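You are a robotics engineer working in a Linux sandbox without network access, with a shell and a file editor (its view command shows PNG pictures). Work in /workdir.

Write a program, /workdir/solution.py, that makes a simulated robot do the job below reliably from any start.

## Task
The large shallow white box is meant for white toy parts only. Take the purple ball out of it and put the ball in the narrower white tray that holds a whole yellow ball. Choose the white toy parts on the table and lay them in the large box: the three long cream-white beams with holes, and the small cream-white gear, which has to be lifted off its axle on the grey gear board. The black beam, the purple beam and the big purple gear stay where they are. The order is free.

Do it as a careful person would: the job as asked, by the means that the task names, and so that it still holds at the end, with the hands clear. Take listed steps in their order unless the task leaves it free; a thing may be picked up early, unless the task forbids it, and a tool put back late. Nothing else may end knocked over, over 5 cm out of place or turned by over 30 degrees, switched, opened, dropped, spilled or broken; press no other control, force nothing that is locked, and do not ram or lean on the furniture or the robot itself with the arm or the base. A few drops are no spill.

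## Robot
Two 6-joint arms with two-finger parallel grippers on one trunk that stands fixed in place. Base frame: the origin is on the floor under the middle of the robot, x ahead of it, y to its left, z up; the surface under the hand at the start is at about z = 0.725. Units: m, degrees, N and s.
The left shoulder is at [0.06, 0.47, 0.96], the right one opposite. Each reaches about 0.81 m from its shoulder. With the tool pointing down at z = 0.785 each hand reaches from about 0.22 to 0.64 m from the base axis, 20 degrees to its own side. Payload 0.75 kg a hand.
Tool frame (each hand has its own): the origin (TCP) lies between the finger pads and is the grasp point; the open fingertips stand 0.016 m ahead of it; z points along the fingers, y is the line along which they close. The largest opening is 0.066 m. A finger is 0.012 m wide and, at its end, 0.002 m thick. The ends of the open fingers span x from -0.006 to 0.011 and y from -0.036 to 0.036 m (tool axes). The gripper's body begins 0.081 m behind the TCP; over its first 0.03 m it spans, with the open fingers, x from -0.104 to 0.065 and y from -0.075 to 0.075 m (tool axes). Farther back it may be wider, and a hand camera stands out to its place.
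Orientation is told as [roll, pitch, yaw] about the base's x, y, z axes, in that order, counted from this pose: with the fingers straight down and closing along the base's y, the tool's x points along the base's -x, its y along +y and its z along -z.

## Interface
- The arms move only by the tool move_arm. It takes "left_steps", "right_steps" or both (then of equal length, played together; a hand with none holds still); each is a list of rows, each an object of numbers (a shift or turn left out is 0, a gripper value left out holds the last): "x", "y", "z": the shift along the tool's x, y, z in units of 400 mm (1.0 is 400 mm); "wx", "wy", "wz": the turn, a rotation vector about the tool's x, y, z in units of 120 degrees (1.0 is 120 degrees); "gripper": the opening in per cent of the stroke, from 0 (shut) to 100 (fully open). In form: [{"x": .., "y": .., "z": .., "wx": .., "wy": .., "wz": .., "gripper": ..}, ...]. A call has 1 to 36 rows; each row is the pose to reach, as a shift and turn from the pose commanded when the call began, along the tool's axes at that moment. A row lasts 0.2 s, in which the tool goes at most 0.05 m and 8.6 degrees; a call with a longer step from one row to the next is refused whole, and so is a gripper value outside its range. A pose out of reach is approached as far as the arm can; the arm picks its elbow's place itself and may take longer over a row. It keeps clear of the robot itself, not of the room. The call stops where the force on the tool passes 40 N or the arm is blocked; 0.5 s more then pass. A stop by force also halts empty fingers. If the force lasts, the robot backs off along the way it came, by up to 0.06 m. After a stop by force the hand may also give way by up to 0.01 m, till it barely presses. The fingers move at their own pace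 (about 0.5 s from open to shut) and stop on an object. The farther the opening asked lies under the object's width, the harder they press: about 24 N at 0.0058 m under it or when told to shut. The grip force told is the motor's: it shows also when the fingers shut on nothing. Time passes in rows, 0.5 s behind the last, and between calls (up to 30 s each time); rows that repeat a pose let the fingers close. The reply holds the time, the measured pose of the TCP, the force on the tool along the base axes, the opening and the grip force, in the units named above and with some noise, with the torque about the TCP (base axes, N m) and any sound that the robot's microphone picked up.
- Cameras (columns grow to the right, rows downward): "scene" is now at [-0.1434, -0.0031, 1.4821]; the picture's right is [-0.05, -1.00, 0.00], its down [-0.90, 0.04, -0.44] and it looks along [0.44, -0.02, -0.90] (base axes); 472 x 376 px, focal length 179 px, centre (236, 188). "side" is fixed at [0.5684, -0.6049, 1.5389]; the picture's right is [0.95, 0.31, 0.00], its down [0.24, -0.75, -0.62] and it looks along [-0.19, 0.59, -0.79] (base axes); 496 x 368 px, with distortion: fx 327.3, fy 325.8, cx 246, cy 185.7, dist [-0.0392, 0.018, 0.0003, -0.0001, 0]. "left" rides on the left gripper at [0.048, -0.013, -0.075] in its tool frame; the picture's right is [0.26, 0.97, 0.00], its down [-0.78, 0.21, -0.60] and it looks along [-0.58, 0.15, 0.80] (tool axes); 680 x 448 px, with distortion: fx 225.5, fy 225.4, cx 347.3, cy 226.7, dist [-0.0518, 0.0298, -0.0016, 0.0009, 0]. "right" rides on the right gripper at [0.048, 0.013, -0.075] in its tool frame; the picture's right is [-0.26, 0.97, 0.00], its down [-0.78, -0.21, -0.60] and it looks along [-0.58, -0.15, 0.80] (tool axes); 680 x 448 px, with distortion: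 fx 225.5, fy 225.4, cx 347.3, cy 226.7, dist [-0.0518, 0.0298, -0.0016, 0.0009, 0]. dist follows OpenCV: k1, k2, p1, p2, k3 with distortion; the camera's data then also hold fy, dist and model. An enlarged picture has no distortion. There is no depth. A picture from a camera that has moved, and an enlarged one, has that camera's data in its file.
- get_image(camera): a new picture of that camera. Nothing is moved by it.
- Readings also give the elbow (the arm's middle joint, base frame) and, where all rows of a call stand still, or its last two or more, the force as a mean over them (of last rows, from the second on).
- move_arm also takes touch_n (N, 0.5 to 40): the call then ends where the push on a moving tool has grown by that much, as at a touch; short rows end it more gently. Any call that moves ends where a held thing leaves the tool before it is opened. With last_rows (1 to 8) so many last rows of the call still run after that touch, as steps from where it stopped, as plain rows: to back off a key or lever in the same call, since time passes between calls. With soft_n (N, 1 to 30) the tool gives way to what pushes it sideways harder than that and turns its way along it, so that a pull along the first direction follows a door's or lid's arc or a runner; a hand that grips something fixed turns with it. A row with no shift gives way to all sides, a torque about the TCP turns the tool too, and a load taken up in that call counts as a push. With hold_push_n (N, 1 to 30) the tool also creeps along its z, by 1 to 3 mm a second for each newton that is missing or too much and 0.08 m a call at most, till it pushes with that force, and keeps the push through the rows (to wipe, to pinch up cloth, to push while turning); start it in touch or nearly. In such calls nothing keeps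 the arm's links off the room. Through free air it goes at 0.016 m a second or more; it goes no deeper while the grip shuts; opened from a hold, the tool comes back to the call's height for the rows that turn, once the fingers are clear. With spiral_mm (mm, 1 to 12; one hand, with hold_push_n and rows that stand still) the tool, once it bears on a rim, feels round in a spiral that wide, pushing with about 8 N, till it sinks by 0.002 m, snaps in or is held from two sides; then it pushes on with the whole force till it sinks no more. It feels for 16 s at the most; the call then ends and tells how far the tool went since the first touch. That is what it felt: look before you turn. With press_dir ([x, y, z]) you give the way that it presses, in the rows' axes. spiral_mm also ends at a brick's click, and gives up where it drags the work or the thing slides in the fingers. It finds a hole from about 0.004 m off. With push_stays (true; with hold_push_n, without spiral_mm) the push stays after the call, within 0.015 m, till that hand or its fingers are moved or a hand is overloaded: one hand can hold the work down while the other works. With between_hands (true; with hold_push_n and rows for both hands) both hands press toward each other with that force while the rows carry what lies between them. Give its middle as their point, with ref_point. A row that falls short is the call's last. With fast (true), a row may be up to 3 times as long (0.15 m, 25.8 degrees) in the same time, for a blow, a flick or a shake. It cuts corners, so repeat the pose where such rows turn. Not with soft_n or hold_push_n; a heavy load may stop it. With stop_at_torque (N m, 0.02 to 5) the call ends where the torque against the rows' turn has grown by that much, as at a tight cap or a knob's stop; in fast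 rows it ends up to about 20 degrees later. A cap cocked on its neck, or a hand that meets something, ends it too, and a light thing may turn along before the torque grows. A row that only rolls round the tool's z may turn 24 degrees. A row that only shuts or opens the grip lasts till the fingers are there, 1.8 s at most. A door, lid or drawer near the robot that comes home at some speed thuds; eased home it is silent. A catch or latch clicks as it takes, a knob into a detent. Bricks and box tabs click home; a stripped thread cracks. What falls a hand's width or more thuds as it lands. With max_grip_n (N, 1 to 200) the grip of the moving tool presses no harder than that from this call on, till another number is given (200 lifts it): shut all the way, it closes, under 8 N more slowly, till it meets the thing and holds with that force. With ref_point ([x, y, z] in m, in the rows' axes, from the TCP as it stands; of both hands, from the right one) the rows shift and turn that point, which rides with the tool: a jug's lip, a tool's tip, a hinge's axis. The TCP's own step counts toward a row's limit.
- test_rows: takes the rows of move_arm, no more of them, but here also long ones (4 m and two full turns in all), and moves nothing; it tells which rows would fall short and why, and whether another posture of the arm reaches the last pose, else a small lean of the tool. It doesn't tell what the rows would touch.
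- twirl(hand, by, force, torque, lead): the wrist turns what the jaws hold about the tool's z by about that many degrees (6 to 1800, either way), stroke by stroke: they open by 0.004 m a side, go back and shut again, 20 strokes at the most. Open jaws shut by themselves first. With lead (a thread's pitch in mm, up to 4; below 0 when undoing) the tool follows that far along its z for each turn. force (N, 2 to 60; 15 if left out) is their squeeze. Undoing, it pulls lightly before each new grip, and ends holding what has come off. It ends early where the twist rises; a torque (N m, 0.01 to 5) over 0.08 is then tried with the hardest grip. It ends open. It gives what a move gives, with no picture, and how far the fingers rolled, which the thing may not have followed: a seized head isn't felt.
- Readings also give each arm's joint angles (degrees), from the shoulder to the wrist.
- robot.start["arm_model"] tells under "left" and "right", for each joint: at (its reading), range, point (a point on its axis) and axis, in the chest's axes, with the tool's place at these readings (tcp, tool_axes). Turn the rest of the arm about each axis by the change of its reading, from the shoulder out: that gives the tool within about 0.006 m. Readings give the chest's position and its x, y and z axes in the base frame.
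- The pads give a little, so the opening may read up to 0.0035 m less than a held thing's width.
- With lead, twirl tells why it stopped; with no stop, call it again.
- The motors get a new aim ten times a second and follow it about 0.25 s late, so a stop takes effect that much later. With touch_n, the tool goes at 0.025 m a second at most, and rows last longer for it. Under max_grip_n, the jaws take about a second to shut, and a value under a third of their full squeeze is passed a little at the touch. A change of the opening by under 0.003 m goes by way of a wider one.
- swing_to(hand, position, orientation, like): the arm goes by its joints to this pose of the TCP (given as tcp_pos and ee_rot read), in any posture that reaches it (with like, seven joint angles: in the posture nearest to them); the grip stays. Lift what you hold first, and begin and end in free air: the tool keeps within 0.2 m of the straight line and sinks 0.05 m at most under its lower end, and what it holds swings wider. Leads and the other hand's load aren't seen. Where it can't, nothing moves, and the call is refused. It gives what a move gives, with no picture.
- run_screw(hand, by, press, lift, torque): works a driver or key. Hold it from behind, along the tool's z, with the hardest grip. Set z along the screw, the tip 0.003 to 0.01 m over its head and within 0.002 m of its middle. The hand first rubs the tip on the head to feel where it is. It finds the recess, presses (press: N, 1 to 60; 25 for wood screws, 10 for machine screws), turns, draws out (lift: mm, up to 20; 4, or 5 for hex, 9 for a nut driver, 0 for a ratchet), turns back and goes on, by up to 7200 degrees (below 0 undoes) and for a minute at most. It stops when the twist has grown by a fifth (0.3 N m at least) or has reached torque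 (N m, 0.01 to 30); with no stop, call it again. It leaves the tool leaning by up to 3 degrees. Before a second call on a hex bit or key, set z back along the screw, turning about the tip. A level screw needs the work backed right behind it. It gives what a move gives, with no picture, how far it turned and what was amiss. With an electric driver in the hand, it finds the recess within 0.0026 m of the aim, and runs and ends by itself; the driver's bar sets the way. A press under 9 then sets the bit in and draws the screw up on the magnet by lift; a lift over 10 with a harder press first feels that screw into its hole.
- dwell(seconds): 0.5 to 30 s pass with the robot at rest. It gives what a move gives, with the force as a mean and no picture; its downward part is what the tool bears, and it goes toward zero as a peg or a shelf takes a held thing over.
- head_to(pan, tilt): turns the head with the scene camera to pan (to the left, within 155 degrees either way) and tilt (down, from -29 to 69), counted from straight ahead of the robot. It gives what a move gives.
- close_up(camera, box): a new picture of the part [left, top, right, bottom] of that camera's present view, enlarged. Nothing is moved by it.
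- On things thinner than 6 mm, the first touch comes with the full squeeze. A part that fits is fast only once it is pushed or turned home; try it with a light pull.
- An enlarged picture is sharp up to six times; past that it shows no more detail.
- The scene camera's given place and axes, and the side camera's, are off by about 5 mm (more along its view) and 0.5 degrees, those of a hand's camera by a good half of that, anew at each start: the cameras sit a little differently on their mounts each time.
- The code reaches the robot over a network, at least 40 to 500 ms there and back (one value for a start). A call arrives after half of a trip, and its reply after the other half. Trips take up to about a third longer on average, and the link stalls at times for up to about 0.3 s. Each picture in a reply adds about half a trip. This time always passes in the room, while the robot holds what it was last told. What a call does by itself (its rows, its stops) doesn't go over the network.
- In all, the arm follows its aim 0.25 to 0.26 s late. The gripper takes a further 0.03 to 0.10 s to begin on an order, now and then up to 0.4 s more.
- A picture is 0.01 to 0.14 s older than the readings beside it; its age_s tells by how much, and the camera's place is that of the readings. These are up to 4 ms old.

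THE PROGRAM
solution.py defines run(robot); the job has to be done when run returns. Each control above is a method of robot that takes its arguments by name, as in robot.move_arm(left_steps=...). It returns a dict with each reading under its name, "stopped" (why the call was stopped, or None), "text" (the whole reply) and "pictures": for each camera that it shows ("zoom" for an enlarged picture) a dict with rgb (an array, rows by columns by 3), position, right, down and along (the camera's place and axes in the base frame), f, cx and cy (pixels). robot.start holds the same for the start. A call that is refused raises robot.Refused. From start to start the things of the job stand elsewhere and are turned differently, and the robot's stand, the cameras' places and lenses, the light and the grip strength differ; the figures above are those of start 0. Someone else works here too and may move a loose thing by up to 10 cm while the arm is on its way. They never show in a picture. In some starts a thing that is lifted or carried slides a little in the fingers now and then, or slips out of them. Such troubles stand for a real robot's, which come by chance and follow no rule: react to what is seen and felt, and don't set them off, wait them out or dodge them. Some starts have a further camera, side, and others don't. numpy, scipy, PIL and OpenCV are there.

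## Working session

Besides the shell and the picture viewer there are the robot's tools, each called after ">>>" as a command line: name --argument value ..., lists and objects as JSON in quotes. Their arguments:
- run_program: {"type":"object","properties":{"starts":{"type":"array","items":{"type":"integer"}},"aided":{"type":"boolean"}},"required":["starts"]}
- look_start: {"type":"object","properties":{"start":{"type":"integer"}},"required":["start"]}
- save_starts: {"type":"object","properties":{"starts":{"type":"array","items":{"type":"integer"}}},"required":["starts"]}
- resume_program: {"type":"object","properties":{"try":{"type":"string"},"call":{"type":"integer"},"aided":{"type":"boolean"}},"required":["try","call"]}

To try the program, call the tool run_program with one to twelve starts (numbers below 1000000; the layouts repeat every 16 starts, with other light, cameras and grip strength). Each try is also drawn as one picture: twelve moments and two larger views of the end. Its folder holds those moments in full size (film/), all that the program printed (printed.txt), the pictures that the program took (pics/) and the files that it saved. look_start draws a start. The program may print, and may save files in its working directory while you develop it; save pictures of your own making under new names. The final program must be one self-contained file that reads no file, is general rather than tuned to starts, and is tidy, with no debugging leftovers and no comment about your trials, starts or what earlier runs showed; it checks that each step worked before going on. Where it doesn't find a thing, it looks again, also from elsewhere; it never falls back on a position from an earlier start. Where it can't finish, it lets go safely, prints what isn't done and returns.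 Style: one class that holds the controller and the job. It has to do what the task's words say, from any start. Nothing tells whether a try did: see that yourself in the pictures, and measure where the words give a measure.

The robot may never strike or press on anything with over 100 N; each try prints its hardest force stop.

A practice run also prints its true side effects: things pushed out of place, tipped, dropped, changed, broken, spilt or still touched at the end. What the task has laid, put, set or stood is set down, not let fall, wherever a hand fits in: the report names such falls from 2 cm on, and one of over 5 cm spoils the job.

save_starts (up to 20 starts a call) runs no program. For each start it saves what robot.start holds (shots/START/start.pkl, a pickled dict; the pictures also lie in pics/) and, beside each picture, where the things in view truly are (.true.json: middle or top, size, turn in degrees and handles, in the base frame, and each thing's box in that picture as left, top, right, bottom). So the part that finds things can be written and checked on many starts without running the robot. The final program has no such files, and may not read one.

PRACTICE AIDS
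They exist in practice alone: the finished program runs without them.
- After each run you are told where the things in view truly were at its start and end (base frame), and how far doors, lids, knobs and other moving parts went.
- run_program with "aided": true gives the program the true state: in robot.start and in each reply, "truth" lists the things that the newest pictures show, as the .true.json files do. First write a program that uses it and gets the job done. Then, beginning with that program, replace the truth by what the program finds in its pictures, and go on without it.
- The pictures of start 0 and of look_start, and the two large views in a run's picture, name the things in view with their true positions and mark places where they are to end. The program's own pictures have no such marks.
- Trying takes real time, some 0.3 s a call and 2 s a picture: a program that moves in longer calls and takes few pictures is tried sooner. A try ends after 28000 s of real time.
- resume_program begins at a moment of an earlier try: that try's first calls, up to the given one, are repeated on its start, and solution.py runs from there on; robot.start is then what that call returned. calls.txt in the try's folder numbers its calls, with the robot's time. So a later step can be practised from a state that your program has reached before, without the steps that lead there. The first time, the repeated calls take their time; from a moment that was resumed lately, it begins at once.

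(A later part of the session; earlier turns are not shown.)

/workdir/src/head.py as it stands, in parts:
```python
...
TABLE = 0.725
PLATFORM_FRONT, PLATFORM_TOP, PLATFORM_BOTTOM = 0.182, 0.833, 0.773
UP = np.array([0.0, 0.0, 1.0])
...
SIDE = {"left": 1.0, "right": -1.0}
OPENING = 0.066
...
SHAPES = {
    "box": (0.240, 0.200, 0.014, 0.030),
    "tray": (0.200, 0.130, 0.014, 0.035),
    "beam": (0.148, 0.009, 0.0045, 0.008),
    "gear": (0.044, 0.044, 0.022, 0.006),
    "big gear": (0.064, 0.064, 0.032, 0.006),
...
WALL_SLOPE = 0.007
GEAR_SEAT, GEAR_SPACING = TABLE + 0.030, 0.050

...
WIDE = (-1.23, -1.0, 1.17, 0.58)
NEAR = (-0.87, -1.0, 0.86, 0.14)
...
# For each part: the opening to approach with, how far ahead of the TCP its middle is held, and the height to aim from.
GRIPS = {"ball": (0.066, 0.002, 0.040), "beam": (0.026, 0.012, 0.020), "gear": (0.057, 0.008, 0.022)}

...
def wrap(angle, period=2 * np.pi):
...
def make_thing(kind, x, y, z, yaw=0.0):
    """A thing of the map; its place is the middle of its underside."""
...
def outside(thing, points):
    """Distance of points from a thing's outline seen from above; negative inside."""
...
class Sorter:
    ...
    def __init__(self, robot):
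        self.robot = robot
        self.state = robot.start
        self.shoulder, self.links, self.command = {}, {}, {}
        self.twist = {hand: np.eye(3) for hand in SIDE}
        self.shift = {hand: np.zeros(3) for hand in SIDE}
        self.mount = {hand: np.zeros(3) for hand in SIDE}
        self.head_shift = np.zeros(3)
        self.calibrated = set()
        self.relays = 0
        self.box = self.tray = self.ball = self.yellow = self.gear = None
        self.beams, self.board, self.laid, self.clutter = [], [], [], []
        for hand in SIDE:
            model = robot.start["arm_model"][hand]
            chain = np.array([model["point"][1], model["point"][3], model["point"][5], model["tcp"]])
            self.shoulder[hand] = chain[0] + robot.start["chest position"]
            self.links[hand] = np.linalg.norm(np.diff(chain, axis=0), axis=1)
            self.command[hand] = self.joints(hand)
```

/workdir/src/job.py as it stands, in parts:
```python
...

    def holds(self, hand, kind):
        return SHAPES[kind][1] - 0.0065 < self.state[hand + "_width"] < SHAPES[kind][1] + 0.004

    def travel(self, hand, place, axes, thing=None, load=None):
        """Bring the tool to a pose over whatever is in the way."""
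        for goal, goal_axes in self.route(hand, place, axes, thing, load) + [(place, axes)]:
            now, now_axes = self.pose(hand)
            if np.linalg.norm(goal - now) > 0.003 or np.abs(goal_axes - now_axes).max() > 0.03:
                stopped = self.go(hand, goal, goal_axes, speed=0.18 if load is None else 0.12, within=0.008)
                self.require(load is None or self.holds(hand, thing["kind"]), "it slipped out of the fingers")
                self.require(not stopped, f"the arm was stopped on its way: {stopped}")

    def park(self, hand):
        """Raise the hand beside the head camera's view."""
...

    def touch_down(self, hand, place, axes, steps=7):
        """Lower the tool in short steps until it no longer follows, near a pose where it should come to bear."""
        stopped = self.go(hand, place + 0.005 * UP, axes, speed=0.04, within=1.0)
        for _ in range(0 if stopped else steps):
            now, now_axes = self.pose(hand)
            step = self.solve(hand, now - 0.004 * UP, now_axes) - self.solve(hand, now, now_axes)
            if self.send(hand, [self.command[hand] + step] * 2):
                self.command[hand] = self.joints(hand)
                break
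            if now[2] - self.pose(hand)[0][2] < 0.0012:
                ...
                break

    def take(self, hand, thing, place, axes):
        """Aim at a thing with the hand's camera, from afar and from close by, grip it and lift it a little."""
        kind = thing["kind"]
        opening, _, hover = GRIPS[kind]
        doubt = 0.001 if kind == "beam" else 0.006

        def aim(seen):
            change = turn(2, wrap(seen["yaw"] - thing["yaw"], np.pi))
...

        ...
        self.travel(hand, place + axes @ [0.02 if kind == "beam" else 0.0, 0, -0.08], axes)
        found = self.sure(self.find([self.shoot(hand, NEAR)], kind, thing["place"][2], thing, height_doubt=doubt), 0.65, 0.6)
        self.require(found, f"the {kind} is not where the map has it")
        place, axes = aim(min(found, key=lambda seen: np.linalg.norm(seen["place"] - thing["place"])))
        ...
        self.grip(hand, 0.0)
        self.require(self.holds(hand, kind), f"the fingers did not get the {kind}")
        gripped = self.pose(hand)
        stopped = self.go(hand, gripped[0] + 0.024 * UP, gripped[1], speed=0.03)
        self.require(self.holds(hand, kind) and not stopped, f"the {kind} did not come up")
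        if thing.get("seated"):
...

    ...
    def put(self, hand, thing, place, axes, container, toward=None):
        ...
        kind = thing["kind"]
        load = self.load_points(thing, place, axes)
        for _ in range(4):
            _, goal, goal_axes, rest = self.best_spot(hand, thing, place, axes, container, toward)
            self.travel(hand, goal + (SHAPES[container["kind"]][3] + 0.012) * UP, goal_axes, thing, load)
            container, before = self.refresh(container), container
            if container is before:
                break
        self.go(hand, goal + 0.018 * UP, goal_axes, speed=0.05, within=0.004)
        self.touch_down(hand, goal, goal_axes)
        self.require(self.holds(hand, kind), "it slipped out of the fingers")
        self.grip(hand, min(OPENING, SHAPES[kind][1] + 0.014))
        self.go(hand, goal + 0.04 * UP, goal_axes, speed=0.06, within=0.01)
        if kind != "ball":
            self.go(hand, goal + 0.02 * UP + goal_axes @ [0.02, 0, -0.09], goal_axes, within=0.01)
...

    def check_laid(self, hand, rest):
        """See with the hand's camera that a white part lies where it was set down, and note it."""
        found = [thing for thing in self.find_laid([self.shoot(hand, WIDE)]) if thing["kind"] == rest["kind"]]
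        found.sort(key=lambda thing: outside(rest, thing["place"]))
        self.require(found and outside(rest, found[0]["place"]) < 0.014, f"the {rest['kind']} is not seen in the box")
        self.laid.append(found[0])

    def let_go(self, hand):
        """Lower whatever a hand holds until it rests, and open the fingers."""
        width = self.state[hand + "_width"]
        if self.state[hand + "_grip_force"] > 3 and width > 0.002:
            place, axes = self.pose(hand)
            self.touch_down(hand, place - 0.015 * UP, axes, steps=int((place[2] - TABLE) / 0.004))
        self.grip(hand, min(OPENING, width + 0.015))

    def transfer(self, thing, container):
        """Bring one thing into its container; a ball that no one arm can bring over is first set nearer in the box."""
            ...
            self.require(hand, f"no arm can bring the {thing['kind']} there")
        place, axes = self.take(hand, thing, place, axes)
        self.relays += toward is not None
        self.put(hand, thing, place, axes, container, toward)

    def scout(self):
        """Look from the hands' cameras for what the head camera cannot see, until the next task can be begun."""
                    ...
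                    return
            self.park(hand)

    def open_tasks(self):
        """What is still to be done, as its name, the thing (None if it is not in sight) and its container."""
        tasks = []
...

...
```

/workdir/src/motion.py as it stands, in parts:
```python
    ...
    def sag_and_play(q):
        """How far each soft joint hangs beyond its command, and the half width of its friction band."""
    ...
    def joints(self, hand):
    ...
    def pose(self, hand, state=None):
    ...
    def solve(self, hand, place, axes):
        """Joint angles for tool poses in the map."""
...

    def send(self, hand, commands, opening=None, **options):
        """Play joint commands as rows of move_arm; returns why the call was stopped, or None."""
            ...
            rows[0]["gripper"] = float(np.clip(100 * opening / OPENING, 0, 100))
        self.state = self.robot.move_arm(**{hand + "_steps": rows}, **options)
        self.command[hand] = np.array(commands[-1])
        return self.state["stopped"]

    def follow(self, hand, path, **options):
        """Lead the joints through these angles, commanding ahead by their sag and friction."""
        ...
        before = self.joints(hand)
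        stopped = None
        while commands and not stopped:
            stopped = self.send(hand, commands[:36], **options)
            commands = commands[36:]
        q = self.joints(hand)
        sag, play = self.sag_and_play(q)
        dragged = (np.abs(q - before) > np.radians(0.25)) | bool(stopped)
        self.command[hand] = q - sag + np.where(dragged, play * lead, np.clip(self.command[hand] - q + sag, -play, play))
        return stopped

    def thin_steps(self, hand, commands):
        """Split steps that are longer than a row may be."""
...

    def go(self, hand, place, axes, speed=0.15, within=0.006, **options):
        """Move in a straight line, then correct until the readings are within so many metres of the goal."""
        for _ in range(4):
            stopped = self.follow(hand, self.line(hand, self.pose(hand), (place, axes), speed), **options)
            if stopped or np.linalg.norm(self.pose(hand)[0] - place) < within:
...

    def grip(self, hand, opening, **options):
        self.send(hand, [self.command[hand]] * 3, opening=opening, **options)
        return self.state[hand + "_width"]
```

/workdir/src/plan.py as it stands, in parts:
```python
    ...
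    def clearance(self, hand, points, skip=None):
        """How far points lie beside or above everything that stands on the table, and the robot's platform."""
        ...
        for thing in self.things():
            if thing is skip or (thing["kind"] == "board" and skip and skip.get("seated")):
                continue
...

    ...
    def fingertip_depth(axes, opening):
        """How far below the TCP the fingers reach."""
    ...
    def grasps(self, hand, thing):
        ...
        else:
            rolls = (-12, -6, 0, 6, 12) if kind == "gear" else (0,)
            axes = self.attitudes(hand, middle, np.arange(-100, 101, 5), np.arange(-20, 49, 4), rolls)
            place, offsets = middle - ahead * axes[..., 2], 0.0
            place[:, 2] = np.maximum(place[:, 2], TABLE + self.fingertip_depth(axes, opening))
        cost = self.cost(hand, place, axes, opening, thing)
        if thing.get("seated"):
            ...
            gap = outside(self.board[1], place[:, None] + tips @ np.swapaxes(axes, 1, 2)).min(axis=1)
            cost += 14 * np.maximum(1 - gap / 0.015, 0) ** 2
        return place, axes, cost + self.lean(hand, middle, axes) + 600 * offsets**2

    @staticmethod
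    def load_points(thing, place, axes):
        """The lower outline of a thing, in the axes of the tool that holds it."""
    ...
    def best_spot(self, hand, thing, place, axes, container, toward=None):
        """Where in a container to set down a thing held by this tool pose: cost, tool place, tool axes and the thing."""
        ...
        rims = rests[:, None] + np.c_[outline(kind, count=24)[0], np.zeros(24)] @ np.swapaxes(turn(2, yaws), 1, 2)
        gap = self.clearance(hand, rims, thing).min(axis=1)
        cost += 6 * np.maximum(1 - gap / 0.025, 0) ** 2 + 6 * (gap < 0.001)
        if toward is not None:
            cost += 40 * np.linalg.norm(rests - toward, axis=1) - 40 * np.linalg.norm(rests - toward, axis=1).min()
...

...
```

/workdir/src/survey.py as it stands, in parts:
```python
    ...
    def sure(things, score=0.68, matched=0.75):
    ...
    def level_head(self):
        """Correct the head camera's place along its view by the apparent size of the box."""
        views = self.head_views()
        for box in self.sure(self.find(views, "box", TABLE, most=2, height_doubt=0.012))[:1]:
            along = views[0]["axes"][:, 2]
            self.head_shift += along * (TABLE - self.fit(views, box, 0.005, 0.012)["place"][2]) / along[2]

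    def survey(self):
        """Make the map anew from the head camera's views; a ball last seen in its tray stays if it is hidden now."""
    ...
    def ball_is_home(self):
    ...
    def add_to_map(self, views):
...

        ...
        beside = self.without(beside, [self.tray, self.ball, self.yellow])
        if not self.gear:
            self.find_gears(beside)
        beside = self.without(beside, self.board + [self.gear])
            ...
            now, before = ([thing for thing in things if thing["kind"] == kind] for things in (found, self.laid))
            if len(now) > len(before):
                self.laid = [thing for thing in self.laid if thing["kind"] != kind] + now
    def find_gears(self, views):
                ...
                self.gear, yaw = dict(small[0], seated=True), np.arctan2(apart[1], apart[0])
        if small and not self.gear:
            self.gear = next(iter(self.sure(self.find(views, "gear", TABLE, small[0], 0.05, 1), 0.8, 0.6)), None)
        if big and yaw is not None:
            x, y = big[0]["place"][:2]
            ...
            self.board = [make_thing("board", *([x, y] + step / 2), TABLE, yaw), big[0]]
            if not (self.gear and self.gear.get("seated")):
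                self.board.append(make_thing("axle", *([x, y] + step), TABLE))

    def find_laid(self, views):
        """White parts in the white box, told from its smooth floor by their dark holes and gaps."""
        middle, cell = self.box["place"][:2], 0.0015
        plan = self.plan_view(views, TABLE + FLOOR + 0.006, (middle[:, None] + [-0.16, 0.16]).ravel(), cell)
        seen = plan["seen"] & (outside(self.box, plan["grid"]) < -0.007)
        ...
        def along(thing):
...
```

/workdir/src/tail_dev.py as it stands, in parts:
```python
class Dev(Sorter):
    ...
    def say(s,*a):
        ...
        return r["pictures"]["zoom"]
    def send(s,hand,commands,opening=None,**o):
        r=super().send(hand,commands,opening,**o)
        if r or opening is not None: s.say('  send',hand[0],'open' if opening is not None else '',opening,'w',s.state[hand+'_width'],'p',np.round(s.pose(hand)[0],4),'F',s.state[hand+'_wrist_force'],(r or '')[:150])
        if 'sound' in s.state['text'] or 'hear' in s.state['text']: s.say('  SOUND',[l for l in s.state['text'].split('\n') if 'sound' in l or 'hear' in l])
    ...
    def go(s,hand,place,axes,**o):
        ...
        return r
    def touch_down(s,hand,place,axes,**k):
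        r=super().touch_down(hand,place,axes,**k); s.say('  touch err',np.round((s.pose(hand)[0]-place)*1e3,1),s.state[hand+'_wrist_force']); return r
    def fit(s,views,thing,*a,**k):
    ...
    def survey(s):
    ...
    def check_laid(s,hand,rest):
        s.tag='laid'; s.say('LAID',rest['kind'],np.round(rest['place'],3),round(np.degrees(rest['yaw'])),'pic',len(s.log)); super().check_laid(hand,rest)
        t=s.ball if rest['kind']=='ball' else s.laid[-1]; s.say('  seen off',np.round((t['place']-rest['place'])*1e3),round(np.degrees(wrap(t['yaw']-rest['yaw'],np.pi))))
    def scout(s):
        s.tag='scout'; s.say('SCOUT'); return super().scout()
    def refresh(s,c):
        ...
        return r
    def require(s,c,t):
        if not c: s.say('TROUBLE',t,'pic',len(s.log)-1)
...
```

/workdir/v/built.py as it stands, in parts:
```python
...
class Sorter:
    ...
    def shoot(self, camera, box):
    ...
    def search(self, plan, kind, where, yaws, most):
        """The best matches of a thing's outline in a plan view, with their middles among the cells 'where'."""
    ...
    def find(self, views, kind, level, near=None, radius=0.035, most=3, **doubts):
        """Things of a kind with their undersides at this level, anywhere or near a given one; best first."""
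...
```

View /workdir/v/a.png

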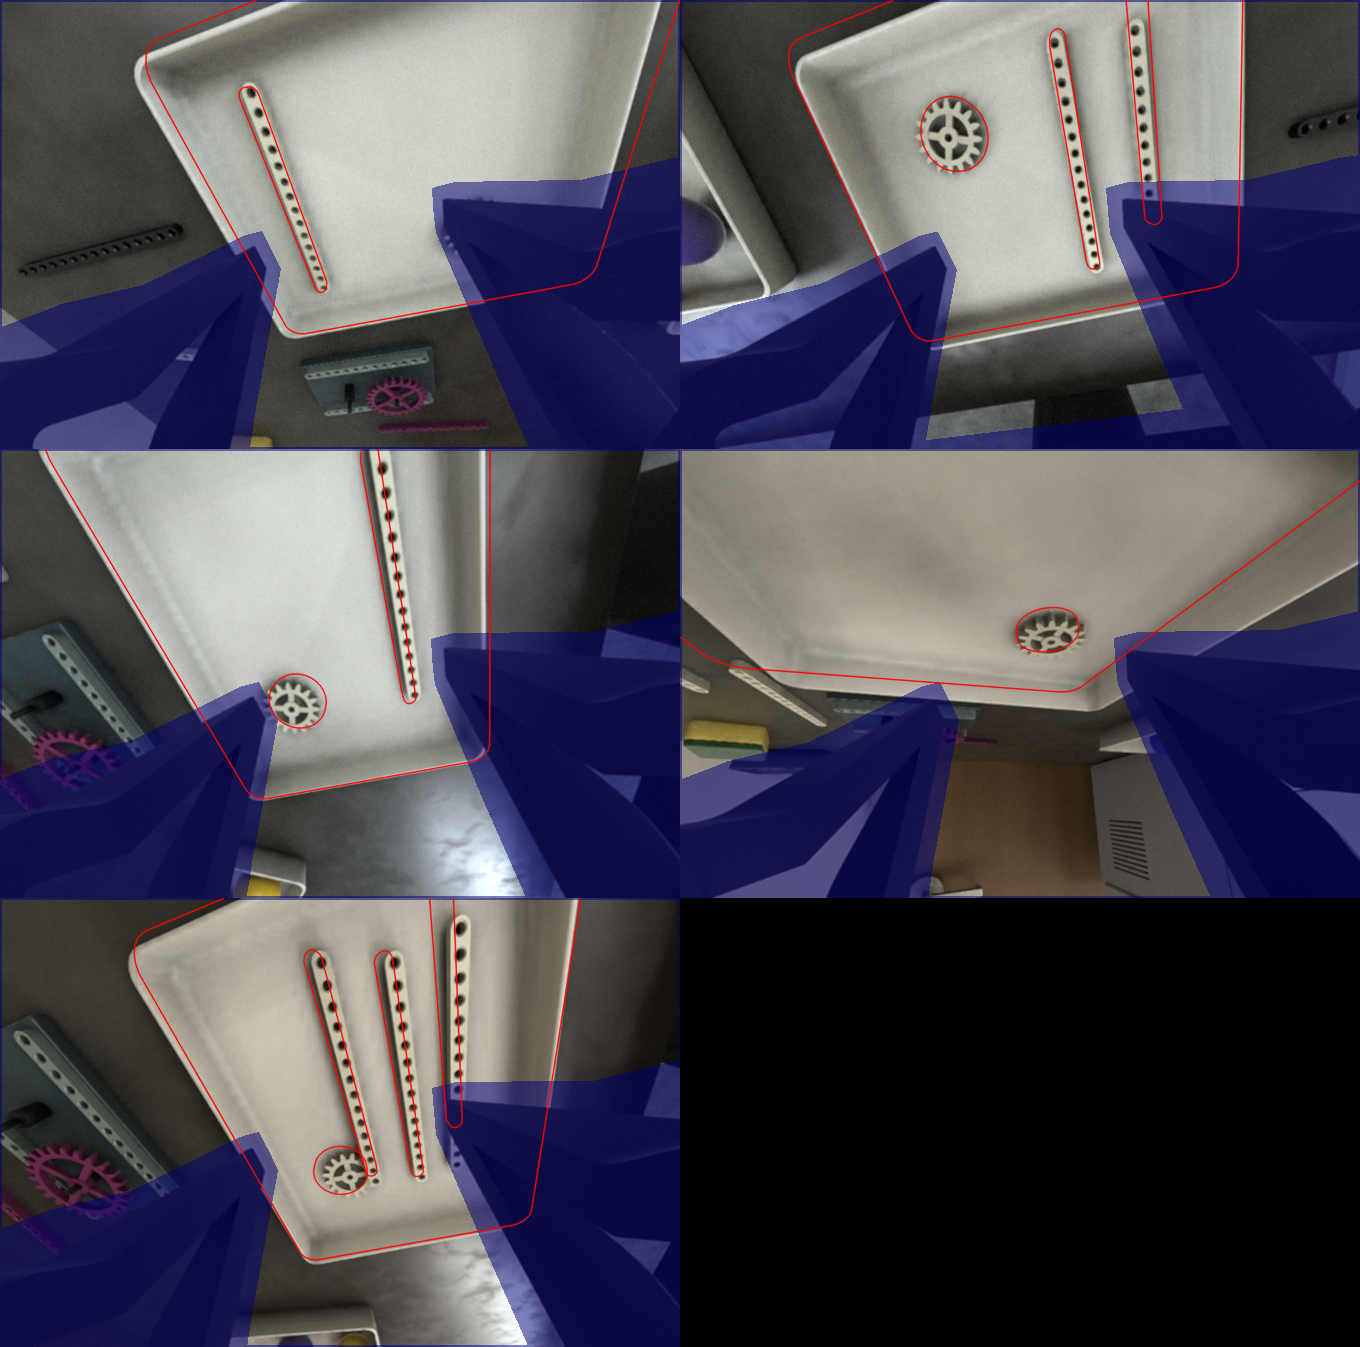

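```bash
cd /workdir && cat > t16.py <<'E'
import re,glob,sys,numpy as np
out={}
for f in sorted(sum((glob.glob(f'runs/{p}_*/trace.txt') for p in sys.argv[1:]),[])):
    sv=[];want=None
    for l in open(f):
        if 'SURVEY' in l: sv=[(m[0].strip(),float(m[1]),float(m[2])) for m in re.findall(r'([a-z ]+)\((-?[\d.]+),(-?[\d.]+),',l)]
        if 'PLAN' in l: want=l.split()[2]
        m=re.search(r'fit (\w+) \[ *(-?[\d.]+) +(-?[\d.]+) +(-?[\d.]+) *\]',l)
        if m and m[1]==want:
            p=np.array([float(m[2]),float(m[3])]); d=min((np.linalg.norm(p-[x,y]) for k,x,y in sv if k==want),default=1)
            out.setdefault(want,[]).append((round(d*1e3),f.split('/')[1])); want=None
for k,v in out.items(): print(k,sorted(d for d,_ in v),[x for x in v if x[0]>15])
E
python3 t16.py 009 011
```

```text
ball [0, 1, 1, 1, 1, 1, 1, 2, 2, 2, 2, 2, 2, 2, 3, 3, 5, 6, 6, 7, 9] []
gear [2, 3, 4, 5, 6, 6, 8, 8, 9, 9, 9, 9, 9, 10, 10, 10, 10, 11, 13, 14, 14, 14, 15, 15, 15, 15, 15, 15, 17, 18, 19, 21, 22, 29] [(18, '009_start0'), (22, '009_start1'), (19, '009_start6'), (21, '011_start13'), (17, '011_start2'), (29, '011_start2')]
beam [1, 1, 1, 1, 1, 1, 1, 2, 2, 2, 2, 2, 2, 3, 3, 3, 3, 3, 3, 3, 4, 4, 4, 4, 4, 4, 4, 4, 4, 5, 5, 5, 5, 6, 6, 7, 7, 7, 7, 7, 8, 8, 8, 8, 9, 9, 10, 10, 11, 11, 11, 12, 13, 22] [(22, '011_start4')]
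```

```bash
cd /workdir && cp -r src src_011 && python3 - <<'E'
import re
def sub(path,old,new):
    s=open(path).read(); assert s.count(old)==1,(path,old,s.count(old)); open(path,'w').write(s.replace(old,new))
h='src/head.py'; m='src/motion.py'; j='src/job.py'; p='src/plan.py'; v='src/survey.py'
sub(h,'"gear": (0.057, 0.008, 0.022)}','"gear": (0.057, 0.003, 0.026)}')
sub(h,'        self.relays = 0\n','        self.relays = self.fruitless_searches = 0\n        self.failed = []\n')
sub(h,'GEAR_SEAT, GEAR_SPACING = TABLE + 0.030, 0.050','GEAR_SEAT, GEAR_SPACING, RAIL = TABLE + 0.030, 0.050, TABLE + 0.020')
# motion
sub(m,'''        self.command[hand] = np.array(commands[-1])
        return self.state["stopped"]''','''        self.command[hand] = self.joints(hand) if self.state["stopped"] else np.array(commands[-1])
        return self.state["stopped"]''')
sub(m,'''        stopped = None
        while commands and not stopped:
            stopped = self.send(hand, commands[:36], **options)
            commands = commands[36:]
        q = self.joints(hand)
        sag, play = self.sag_and_play(q)
        dragged = (np.abs(q - before) > np.radians(0.25)) | bool(stopped)
        self.command[hand] = q - sag + np.where(dragged, play * lead, np.clip(self.command[hand] - q + sag, -play, play))
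        return stopped
''','''        for first in range(0, len(commands), 36):
            if stopped := self.send(hand, commands[first:first + 36]):
                return stopped
        q = self.joints(hand)
        sag, play = self.sag_and_play(q)
        dragged = np.abs(q - before) > np.radians(0.25)
        self.command[hand] = q - sag + np.where(dragged, play * lead, np.clip(self.command[hand] - q + sag, -play, play))
        return None
''')
sub(m,'def follow(self, hand, path, **options):','def follow(self, hand, path):')
sub(m,'def send(self, hand, commands, opening=None, **options):','def send(self, hand, commands, opening=None):')
sub(m,'move_arm(**{hand + "_steps": rows}, **options)','move_arm(**{hand + "_steps": rows})')
sub(m,'within=0.006, **options):','within=0.006):')
sub(m,'(place, axes), speed), **options)','(place, axes), speed))')
sub(m,'''    def grip(self, hand, opening, **options):
        self.send(hand, [self.command[hand]] * 3, opening=opening, **options)
        return self.state[hand + "_width"]
''','''    def grip(self, hand, opening):
        """Open or shut the fingers; a stop halts them, so the order is then given again."""
        for _ in range(3):
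            if not self.send(hand, [self.command[hand]] * 3, opening):
                break

    def touch_down(self, hand, place, axes, depth=0.015):
        """Lower the tool in short steps until it bears on something near this pose, then take the pressure off."""
        if self.go(hand, place + 0.006 * UP, axes, speed=0.04, within=1.0):
            return
        limit = max(self.state[hand + "_wrist_force"][2], 5.0) + 9.0
        for _ in range(2 + round(depth / 0.003)):
            now, now_axes = self.pose(hand)
            step = self.solve(hand, now - 0.003 * UP, now_axes) - self.solve(hand, now, now_axes)
            if self.send(hand, [self.command[hand] + step] * 2):
                return
            push = self.state[hand + "_wrist_force"][2]
            if push > limit or (push > 4.0 and now[2] - self.pose(hand)[0][2] < 0.001):
                break
        q = self.joints(hand)
        sag, play = self.sag_and_play(q)
        self.send(hand, self.thin_steps(hand, [q - sag - 0.7 * play * np.sign(step)] * 2))
''')
# job
s=open(j).read()
a=s.index('    def touch_down('); b=s.index('    def take(')
s=s[:a]+s[b:]
open(j,'w').write(s)
sub(j,'''    def holds(self, hand, kind):
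        return SHAPES[kind][1] - 0.0065 < self.state[hand + "_width"] < SHAPES[kind][1] + 0.004
''','''    def holds(self, hand, kind=None):
        """Whether the fingers press on anything, or on something as wide as a thing of this kind."""
        width = self.state[hand + "_width"]
        fits = kind is None or -0.0065 < width - SHAPES[kind][1] < 0.004
        return fits and width > 0.0025 and self.state[hand + "_grip_force"] > 5
''')
sub(j,'''                stopped = self.go(hand, goal, goal_axes, speed=0.18 if load is None else 0.12, within=0.008)
                self.require(load is None or self.holds(hand, thing["kind"]), "it slipped out of the fingers")
                self.require(not stopped, f"the arm was stopped on its way: {stopped}")
''','''                held = thing and self.holds(hand, thing["kind"])
                stopped = self.go(hand, goal, goal_axes, speed=0.12 if thing else 0.18, within=0.008)
                self.require(not thing or self.holds(hand), "it slipped out of the fingers")
                if held and not self.holds(hand, thing["kind"]):
                    return False
                self.require(not stopped, f"the arm was stopped on its way: {stopped}")
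        return True
''')
sub(j,'"""Bring the tool to a pose over whatever is in the way."""','"""Bring the tool to a pose over whatever is in the way; it stops short if its load tips in the fingers."""')
sub(j,'''        doubt = 0.001 if kind == "beam" else 0.006
''','''        doubt = 0.001 if kind == "beam" else 0.006
        radius = 0.04 if self.setbacks(thing) else 0.025
''')
sub(j,'''        found = self.sure(self.find([self.shoot(hand, NEAR)], kind, thing["place"][2], thing, height_doubt=doubt), 0.65, 0.6)
''','''        found = self.find([self.shoot(hand, NEAR)], kind, thing["place"][2], thing, radius, height_doubt=doubt)
        found = self.sure(found, 0.6, 0.6)
''')
sub(j,'''        self.require(self.holds(hand, kind), f"the fingers did not get the {kind}")
''','''        self.require(self.holds(hand, None if kind == "gear" else kind), f"the fingers did not get the {kind}")
''')
sub(j,'self.require(self.holds(hand, kind) and not stopped, f"the {kind} did not come up")','self.require(self.holds(hand), f"the {kind} did not come up")')
sub(j,'        stopped = self.go(hand, gripped[0] + 0.024 * UP, gripped[1], speed=0.03)\n','        self.go(hand, gripped[0] + 0.024 * UP, gripped[1], speed=0.03)\n')
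sub(j,'''        load = self.load_points(thing, place, axes)
        for _ in range(4):
            _, goal, goal_axes, rest = self.best_spot(hand, thing, place, axes, container, toward)
            self.travel(hand, goal + (SHAPES[container["kind"]][3] + 0.012) * UP, goal_axes, thing, load)
            container, before = self.refresh(container), container
            if container is before:
                break
        self.go(hand, goal + 0.018 * UP, goal_axes, speed=0.05, within=0.004)
        self.touch_down(hand, goal, goal_axes)
        self.require(self.holds(hand, kind), "it slipped out of the fingers")
        self.grip(hand, min(OPENING, SHAPES[kind][1] + 0.014))
        self.go(hand, goal + 0.04 * UP, goal_axes, speed=0.06, within=0.01)
''','''        for _ in range(5):
            hang = 0.0 if self.holds(hand, kind) else 0.03
            load = self.load_points(thing, place + hang * UP, axes)
            _, goal, goal_axes, rest = self.best_spot(hand, thing, place, axes, container, toward)
            if self.travel(hand, goal + (hang + SHAPES[container["kind"]][3] + 0.012) * UP, goal_axes, thing, load):
                container, before = self.refresh(container), container
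                if container is before:
                    break
        self.go(hand, goal + (hang + 0.018) * UP, goal_axes, speed=0.05, within=0.004)
        self.touch_down(hand, goal + hang * UP, goal_axes, hang + 0.012)
        self.grip(hand, min(OPENING, self.state[hand + "_width"] + 0.015))
        self.go(hand, goal + (hang + 0.04) * UP, goal_axes, speed=0.06, within=0.01)
''')
sub(j,'''        found = [thing for thing in self.find_laid([self.shoot(hand, WIDE)]) if thing["kind"] == rest["kind"]]
        found.sort(key=lambda thing: outside(rest, thing["place"]))
        self.require(found and outside(rest, found[0]["place"]) < 0.014, f"the {rest['kind']} is not seen in the box")
        self.laid.append(found[0])
''','''        found = [thing for thing in self.find_laid([self.shoot(hand, WIDE)]) if thing["kind"] == rest["kind"]]
        self.require(any(outside(rest, thing["place"]) < 0.014 for thing in found), f"no {rest['kind']} is seen there")
        self.laid.append(rest)
''')
sub(j,'''        width = self.state[hand + "_width"]
        if self.state[hand + "_grip_force"] > 3 and width > 0.002:
            place, axes = self.pose(hand)
            self.touch_down(hand, place - 0.015 * UP, axes, steps=int((place[2] - TABLE) / 0.004))
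        self.grip(hand, min(OPENING, width + 0.015))
''','''        if self.holds(hand):
            place, axes = self.pose(hand)
            self.touch_down(hand, place - 0.012 * UP, axes, place[2] - TABLE)
        self.grip(hand, min(OPENING, self.state[hand + "_width"] + 0.015))
''')
sub(j,'''        place, axes = self.take(hand, thing, place, axes)
''','''        self.failed[-1]["axes"] = axes
        place, axes = self.take(hand, thing, place, axes)
''')
s=open(j).read()
a=s.index('    def open_tasks(')
s=s[:a]+'''    def setbacks(self, thing):
        """The earlier tries that went wrong on a thing where it lies now."""
        return [tried for tried in self.failed if tried["kind"] == thing["kind"] and outside(tried, thing["place"]) < 0.005]

    def open_tasks(self):
        """What is still to be done, as its name, the thing (None if it is not in sight) and its container.

        A task that went wrong twice, or whose thing was looked for in vain, waits for the others.
        """
        tasks = []
        if not self.ball_is_home():
            tasks.append(("the purple ball into the ball tray", self.ball, self.tray))
        kinds = [thing["kind"] for thing in self.laid]
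        if self.gear or "gear" not in kinds:
            tasks.append(("the white gear into the large box", self.gear, self.box))
        missing = max(0, 3 - kinds.count("beam") - len(self.beams))
        tasks += [("a white beam into the large box", beam, self.box) for beam in self.beams + [None] * missing]
        return sorted(tasks, key=lambda task: len(self.setbacks(task[1])) // 2 if all(task) else self.fruitless_searches)

    def lacks_sight(self):
        return any(not all(task) for task in self.open_tasks()[:1])

    def do_next_task(self):
        """Map the table and move one thing; returns False when there is nothing left that can be done."""
        for hand in SIDE:
            self.park(hand)
        self.survey()
        if self.lacks_sight() and self.fruitless_searches < 3:
            self.scout()
        for _, thing, container in filter(all, self.open_tasks()):
            if len(self.setbacks(thing)) < 5:
                attempt = dict(thing, axes=np.zeros((3, 3)))
                try:
                    self.transfer(thing, container, attempt)
                except Exception:
                    self.failed.append(attempt)
                    raise
                return True
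        return False

    def work(self):
        for _ in range(24):
            try:
                if not self.levelled:
                    self.level_head()
                if not self.do_next_task():
                    break
            except Exception as trouble:
                print("Trying again:", trouble)
                for hand in SIDE:
                    self.let_go(hand)
        for hand in SIDE:
            self.park(hand)
        for name, _, _ in self.open_tasks():
            print("Not done:", name)
'''
open(j,'w').write(s)
sub(j,'        self.failed[-1]["axes"] = axes\n','        attempt["axes"] = axes\n')
sub(j,'def transfer(self, thing, container):','def transfer(self, thing, container, attempt):')
sub(j,'''                    return
            self.park(hand)
''','''                    return
            self.park(hand)
        self.fruitless_searches += 1
''')
sub(h,'        self.head_shift = np.zeros(3)\n','        self.head_shift, self.levelled = np.zeros(3), False\n')
sub(v,'''        """Correct the head camera's place along its view by the apparent size of the box."""
''','''        """Turn the head to the table, and correct its camera's place along its view by the apparent size of the box."""
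        for hand in SIDE:
            self.park(hand)
        self.state = self.robot.head_to(pan=0, tilt=55)
''')
sub(v,'''["place"][2]) / along[2]
''','''["place"][2]) / along[2]
        self.levelled = True
''')
sub(v,'if len(now) > len(before):','if len(now) >= len(before) + (len(views) == 1):')
sub(v,'''        if small and not self.gear:
            self.gear = next(iter(self.sure(self.find(views, "gear", TABLE, small[0], 0.05, 1), 0.8, 0.6)), None)
        if big''','''        if big''')
sub(v,'''                self.board.append(make_thing("axle", *([x, y] + step), TABLE))
''','''                self.board.append(make_thing("axle", *([x, y] + step), TABLE))
        for level in (RAIL, TABLE) if small and not self.gear else ():
            for gear in self.sure(self.find(views, "gear", level, small[0], 0.05, 1), 0.8, 0.6):
                on_board = self.board and outside(self.board[0], gear["place"]) < 0.004
                self.gear = self.gear or (gear if on_board or level == TABLE else None)
''')
sub(v,'            if not (self.gear and self.gear.get("seated")):\n','            if not self.gear:\n')
# plan
sub(p,'(thing["kind"] == "board" and skip and skip.get("seated"))','(thing["kind"] == "board" and skip and skip["place"][2] > RAIL - 0.01)')
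sub(p,'rolls = (-12, -6, 0, 6, 12) if kind == "gear" else (0,)','rolls = (-12, -6, 0, 6, 12) if thing.get("seated") else (0,)')
sub(p,'''            place[:, 2] = np.maximum(place[:, 2], TABLE + self.fingertip_depth(axes, opening))
''','''            if kind == "gear" and not thing.get("seated"):
                place = middle - 0.012 * axes[..., 2]
                place[:, 2] = thing["place"][2] + self.fingertip_depth(axes, opening)
''')
sub(p,'''            cost += 14 * np.maximum(1 - gap / 0.015, 0) ** 2
''','''            cost += 14 * np.maximum(1 - gap / 0.015, 0) ** 2
        for tried in self.setbacks(thing):
            cost += 2 * ((axes * tried["axes"]).sum(axis=(1, 2)) > 2.85)
''')
sub(p,'''        gap = self.clearance(hand, rims, thing).min(axis=1)
''','''        gap = self.clearance(hand, rims, thing).min(axis=1)
        gap = np.minimum(gap, rims[..., 0].min(axis=1) - self.shift[hand][0] - PLATFORM_FRONT - 0.005)
''')
d='src/tail_dev.py'
sub(d,'def send(s,hand,commands,opening=None,**o):\n        r=super().send(hand,commands,opening,**o)','def send(s,hand,commands,opening=None):\n        r=super().send(hand,commands,opening)')
sub(d,'def touch_down(s,hand,place,axes,**k):\n        r=super().touch_down(hand,place,axes,**k); s.say(\'  touch err\',np.round((s.pose(hand)[0]-place)*1e3,1),s.state[hand+\'_wrist_force\']); return r',
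 'def touch_down(s,hand,place,axes,*k):\n        s.steps=[]; r=super().touch_down(hand,place,axes,*k); s.say(\'  touch err\',np.round((s.pose(hand)[0]-place)*1e3,1),s.state[hand+\'_wrist_force\'],[(round(float(z-place[2])*1e3,1),f) for z,f in s.steps]); return r')
sub(d,"        if r or opening is not None: s.say(","        if hasattr(s,'steps'): s.steps.append((s.pose(hand)[0][2],s.state[hand+'_wrist_force'][2]))\n        if r or opening is not None: s.say(")
sub(d,"""        t=s.ball if rest['kind']=='ball' else s.laid[-1]; s.say('  seen off',np.round((t['place']-rest['place'])*1e3),round(np.degrees(wrap(t['yaw']-rest['yaw'],np.pi))))
""","")
sub(d,"""    def require(s,c,t):""","""    def do_next_task(s):
        try: return super().do_next_task()
        except RuntimeError: raise
        except Exception:
            import traceback; s.say('CRASH',traceback.format_exc()[-900:]); raise
    def require(s,c,t):""")
E
./build.sh; python3 --version; sed -n 1,120p src/job.py
```

```text
1255 solution.py
Python 3.13.15

    # ---------------------------------------------------------------- steps of the job

    @staticmethod
    def require(condition, trouble):
        if not condition:
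            raise RuntimeError(trouble)

    def holds(self, hand, kind=None):
        """Whether the fingers press on anything, or on something as wide as a thing of this kind."""
        width = self.state[hand + "_width"]
        fits = kind is None or -0.0065 < width - SHAPES[kind][1] < 0.004
        return fits and width > 0.0025 and self.state[hand + "_grip_force"] > 5

    def travel(self, hand, place, axes, thing=None, load=None):
        """Bring the tool to a pose over whatever is in the way; it stops short if its load tips in the fingers."""
        for goal, goal_axes in self.route(hand, place, axes, thing, load) + [(place, axes)]:
            now, now_axes = self.pose(hand)
            if np.linalg.norm(goal - now) > 0.003 or np.abs(goal_axes - now_axes).max() > 0.03:
                held = thing and self.holds(hand, thing["kind"])
                stopped = self.go(hand, goal, goal_axes, speed=0.12 if thing else 0.18, within=0.008)
                self.require(not thing or self.holds(hand), "it slipped out of the fingers")
                if held and not self.holds(hand, thing["kind"]):
                    return False
                self.require(not stopped, f"the arm was stopped on its way: {stopped}")
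        return True

    def park(self, hand):
        """Raise the hand beside the head camera's view."""
        place, axes = self.pose(hand)
        goal = np.array([0.25, 0.40 * SIDE[hand], 1.08]) + self.shift[hand]
        if np.linalg.norm(goal - place) > 0.03:
            if place[2] < 0.86:
                self.go(hand, np.r_[place[:2], 0.87], axes, within=0.02)
            self.travel(hand, goal, turn(2, -0.35 * SIDE[hand]) @ POINT_DOWN)

    def take(self, hand, thing, place, axes):
        """Aim at a thing with the hand's camera, from afar and from close by, grip it and lift it a little."""
        kind = thing["kind"]
        opening, _, hover = GRIPS[kind]
        doubt = 0.001 if kind == "beam" else 0.006
        radius = 0.04 if self.setbacks(thing) else 0.025

        def aim(seen):
            change = turn(2, wrap(seen["yaw"] - thing["yaw"], np.pi))
            moved = seen["place"] + change @ (place - thing["place"]), change @ axes
            thing.update(place=seen["place"], yaw=thing["yaw"] + wrap(seen["yaw"] - thing["yaw"], np.pi))
            return moved

        self.grip(hand, OPENING)
        self.travel(hand, place + axes @ [0.02 if kind == "beam" else 0.0, 0, -0.08], axes)
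        found = self.find([self.shoot(hand, NEAR)], kind, thing["place"][2], thing, radius, height_doubt=doubt)
        found = self.sure(found, 0.6, 0.6)
        self.require(found, f"the {kind} is not where the map has it")
        place, axes = aim(min(found, key=lambda seen: np.linalg.norm(seen["place"] - thing["place"])))
        self.grip(hand, opening)
        self.require(not self.go(hand, place + hover * UP, axes, speed=0.1, within=0.003), "the hand met something")
        view = self.shoot(hand, NEAR)
        seen = self.fit([view], thing, 0.007, doubt, yaw_doubt=0.03)
        self.require(seen["matched"] > 0.5, f"the {kind} does not lie between the fingers")
        if kind == "beam":
            along = turn(2, seen["yaw"])[:, 0]
            seen["place"] = seen["place"] - along * (along @ (seen["place"] - thing["place"]))
        place, axes = aim(seen)
        self.go(hand, place + 0.8 * hover * UP, axes, speed=0.05, within=0.002)
        if kind == "ball" or thing.get("seated"):
            self.go(hand, place, axes, speed=0.04, within=0.003)
        else:
            self.touch_down(hand, place, axes)
        self.require(self.pose(hand)[0][2] - place[2] < 0.012, "the fingers stood on something")
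        self.grip(hand, 0.0)
        self.require(self.holds(hand, None if kind == "gear" else kind), f"the fingers did not get the {kind}")
        gripped = self.pose(hand)
        self.go(hand, gripped[0] + 0.024 * UP, gripped[1], speed=0.03)
        self.require(self.holds(hand), f"the {kind} did not come up")
        if thing.get("seated"):
            self.check_board(hand, thing, view, gripped)
        return place, axes

    def check_board(self, hand, gear, view, gripped):
        """See that the board stayed on the table when the gear was lifted; if it came along, set it back."""
        lifted = dict(gear, place=gear["place"] + self.pose(hand)[0] - gripped[0])
        views = self.without([view], [gear]) + self.without([self.shoot(hand, NEAR)], [lifted])
        if self.resemblance(views, self.board[0]) < 0.5:
            self.touch_down(hand, *gripped)
            self.require(self.pose(hand)[0][2] - gripped[0][2] > 0.006, "the gear stuck on its axle")
            self.go(hand, gripped[0] + 0.024 * UP, gripped[1], speed=0.03)
        self.board.append(make_thing("axle", *gear["place"][:2], TABLE))

    def put(self, hand, thing, place, axes, container, toward=None):
        """Carry a thing that was gripped at this tool pose into a container, set it down and draw back."""
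        kind = thing["kind"]
        for _ in range(5):
            hang = 0.0 if self.holds(hand, kind) else 0.03
            load = self.load_points(thing, place + hang * UP, axes)
            _, goal, goal_axes, rest = self.best_spot(hand, thing, place, axes, container, toward)
            if self.travel(hand, goal + (hang + SHAPES[container["kind"]][3] + 0.012) * UP, goal_axes, thing, load):
                container, before = self.refresh(container), container
                if container is before:
                    break
        self.go(hand, goal + (hang + 0.018) * UP, goal_axes, speed=0.05, within=0.004)
        self.touch_down(hand, goal + hang * UP, goal_axes, hang + 0.012)
        self.grip(hand, min(OPENING, self.state[hand + "_width"] + 0.015))
        self.go(hand, goal + (hang + 0.04) * UP, goal_axes, speed=0.06, within=0.01)
        if kind != "ball":
            self.go(hand, goal + 0.02 * UP + goal_axes @ [0.02, 0, -0.09], goal_axes, within=0.01)
            self.grip(hand, OPENING)
            self.check_laid(hand, rest)

    def check_laid(self, hand, rest):
        """See with the hand's camera that a white part lies where it was set down, and note it."""
        found = [thing for thing in self.find_laid([self.shoot(hand, WIDE)]) if thing["kind"] == rest["kind"]]
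        self.require(any(outside(rest, thing["place"]) < 0.014 for thing in found), f"no {rest['kind']} is seen there")
        self.laid.append(rest)

    def let_go(self, hand):
        """Lower whatever a hand holds until it rests, and open the fingers."""
        if self.holds(hand):
            place, axes = self.pose(hand)
            self.touch_down(hand, place - 0.012 * UP, axes, place[2] - TABLE)
```

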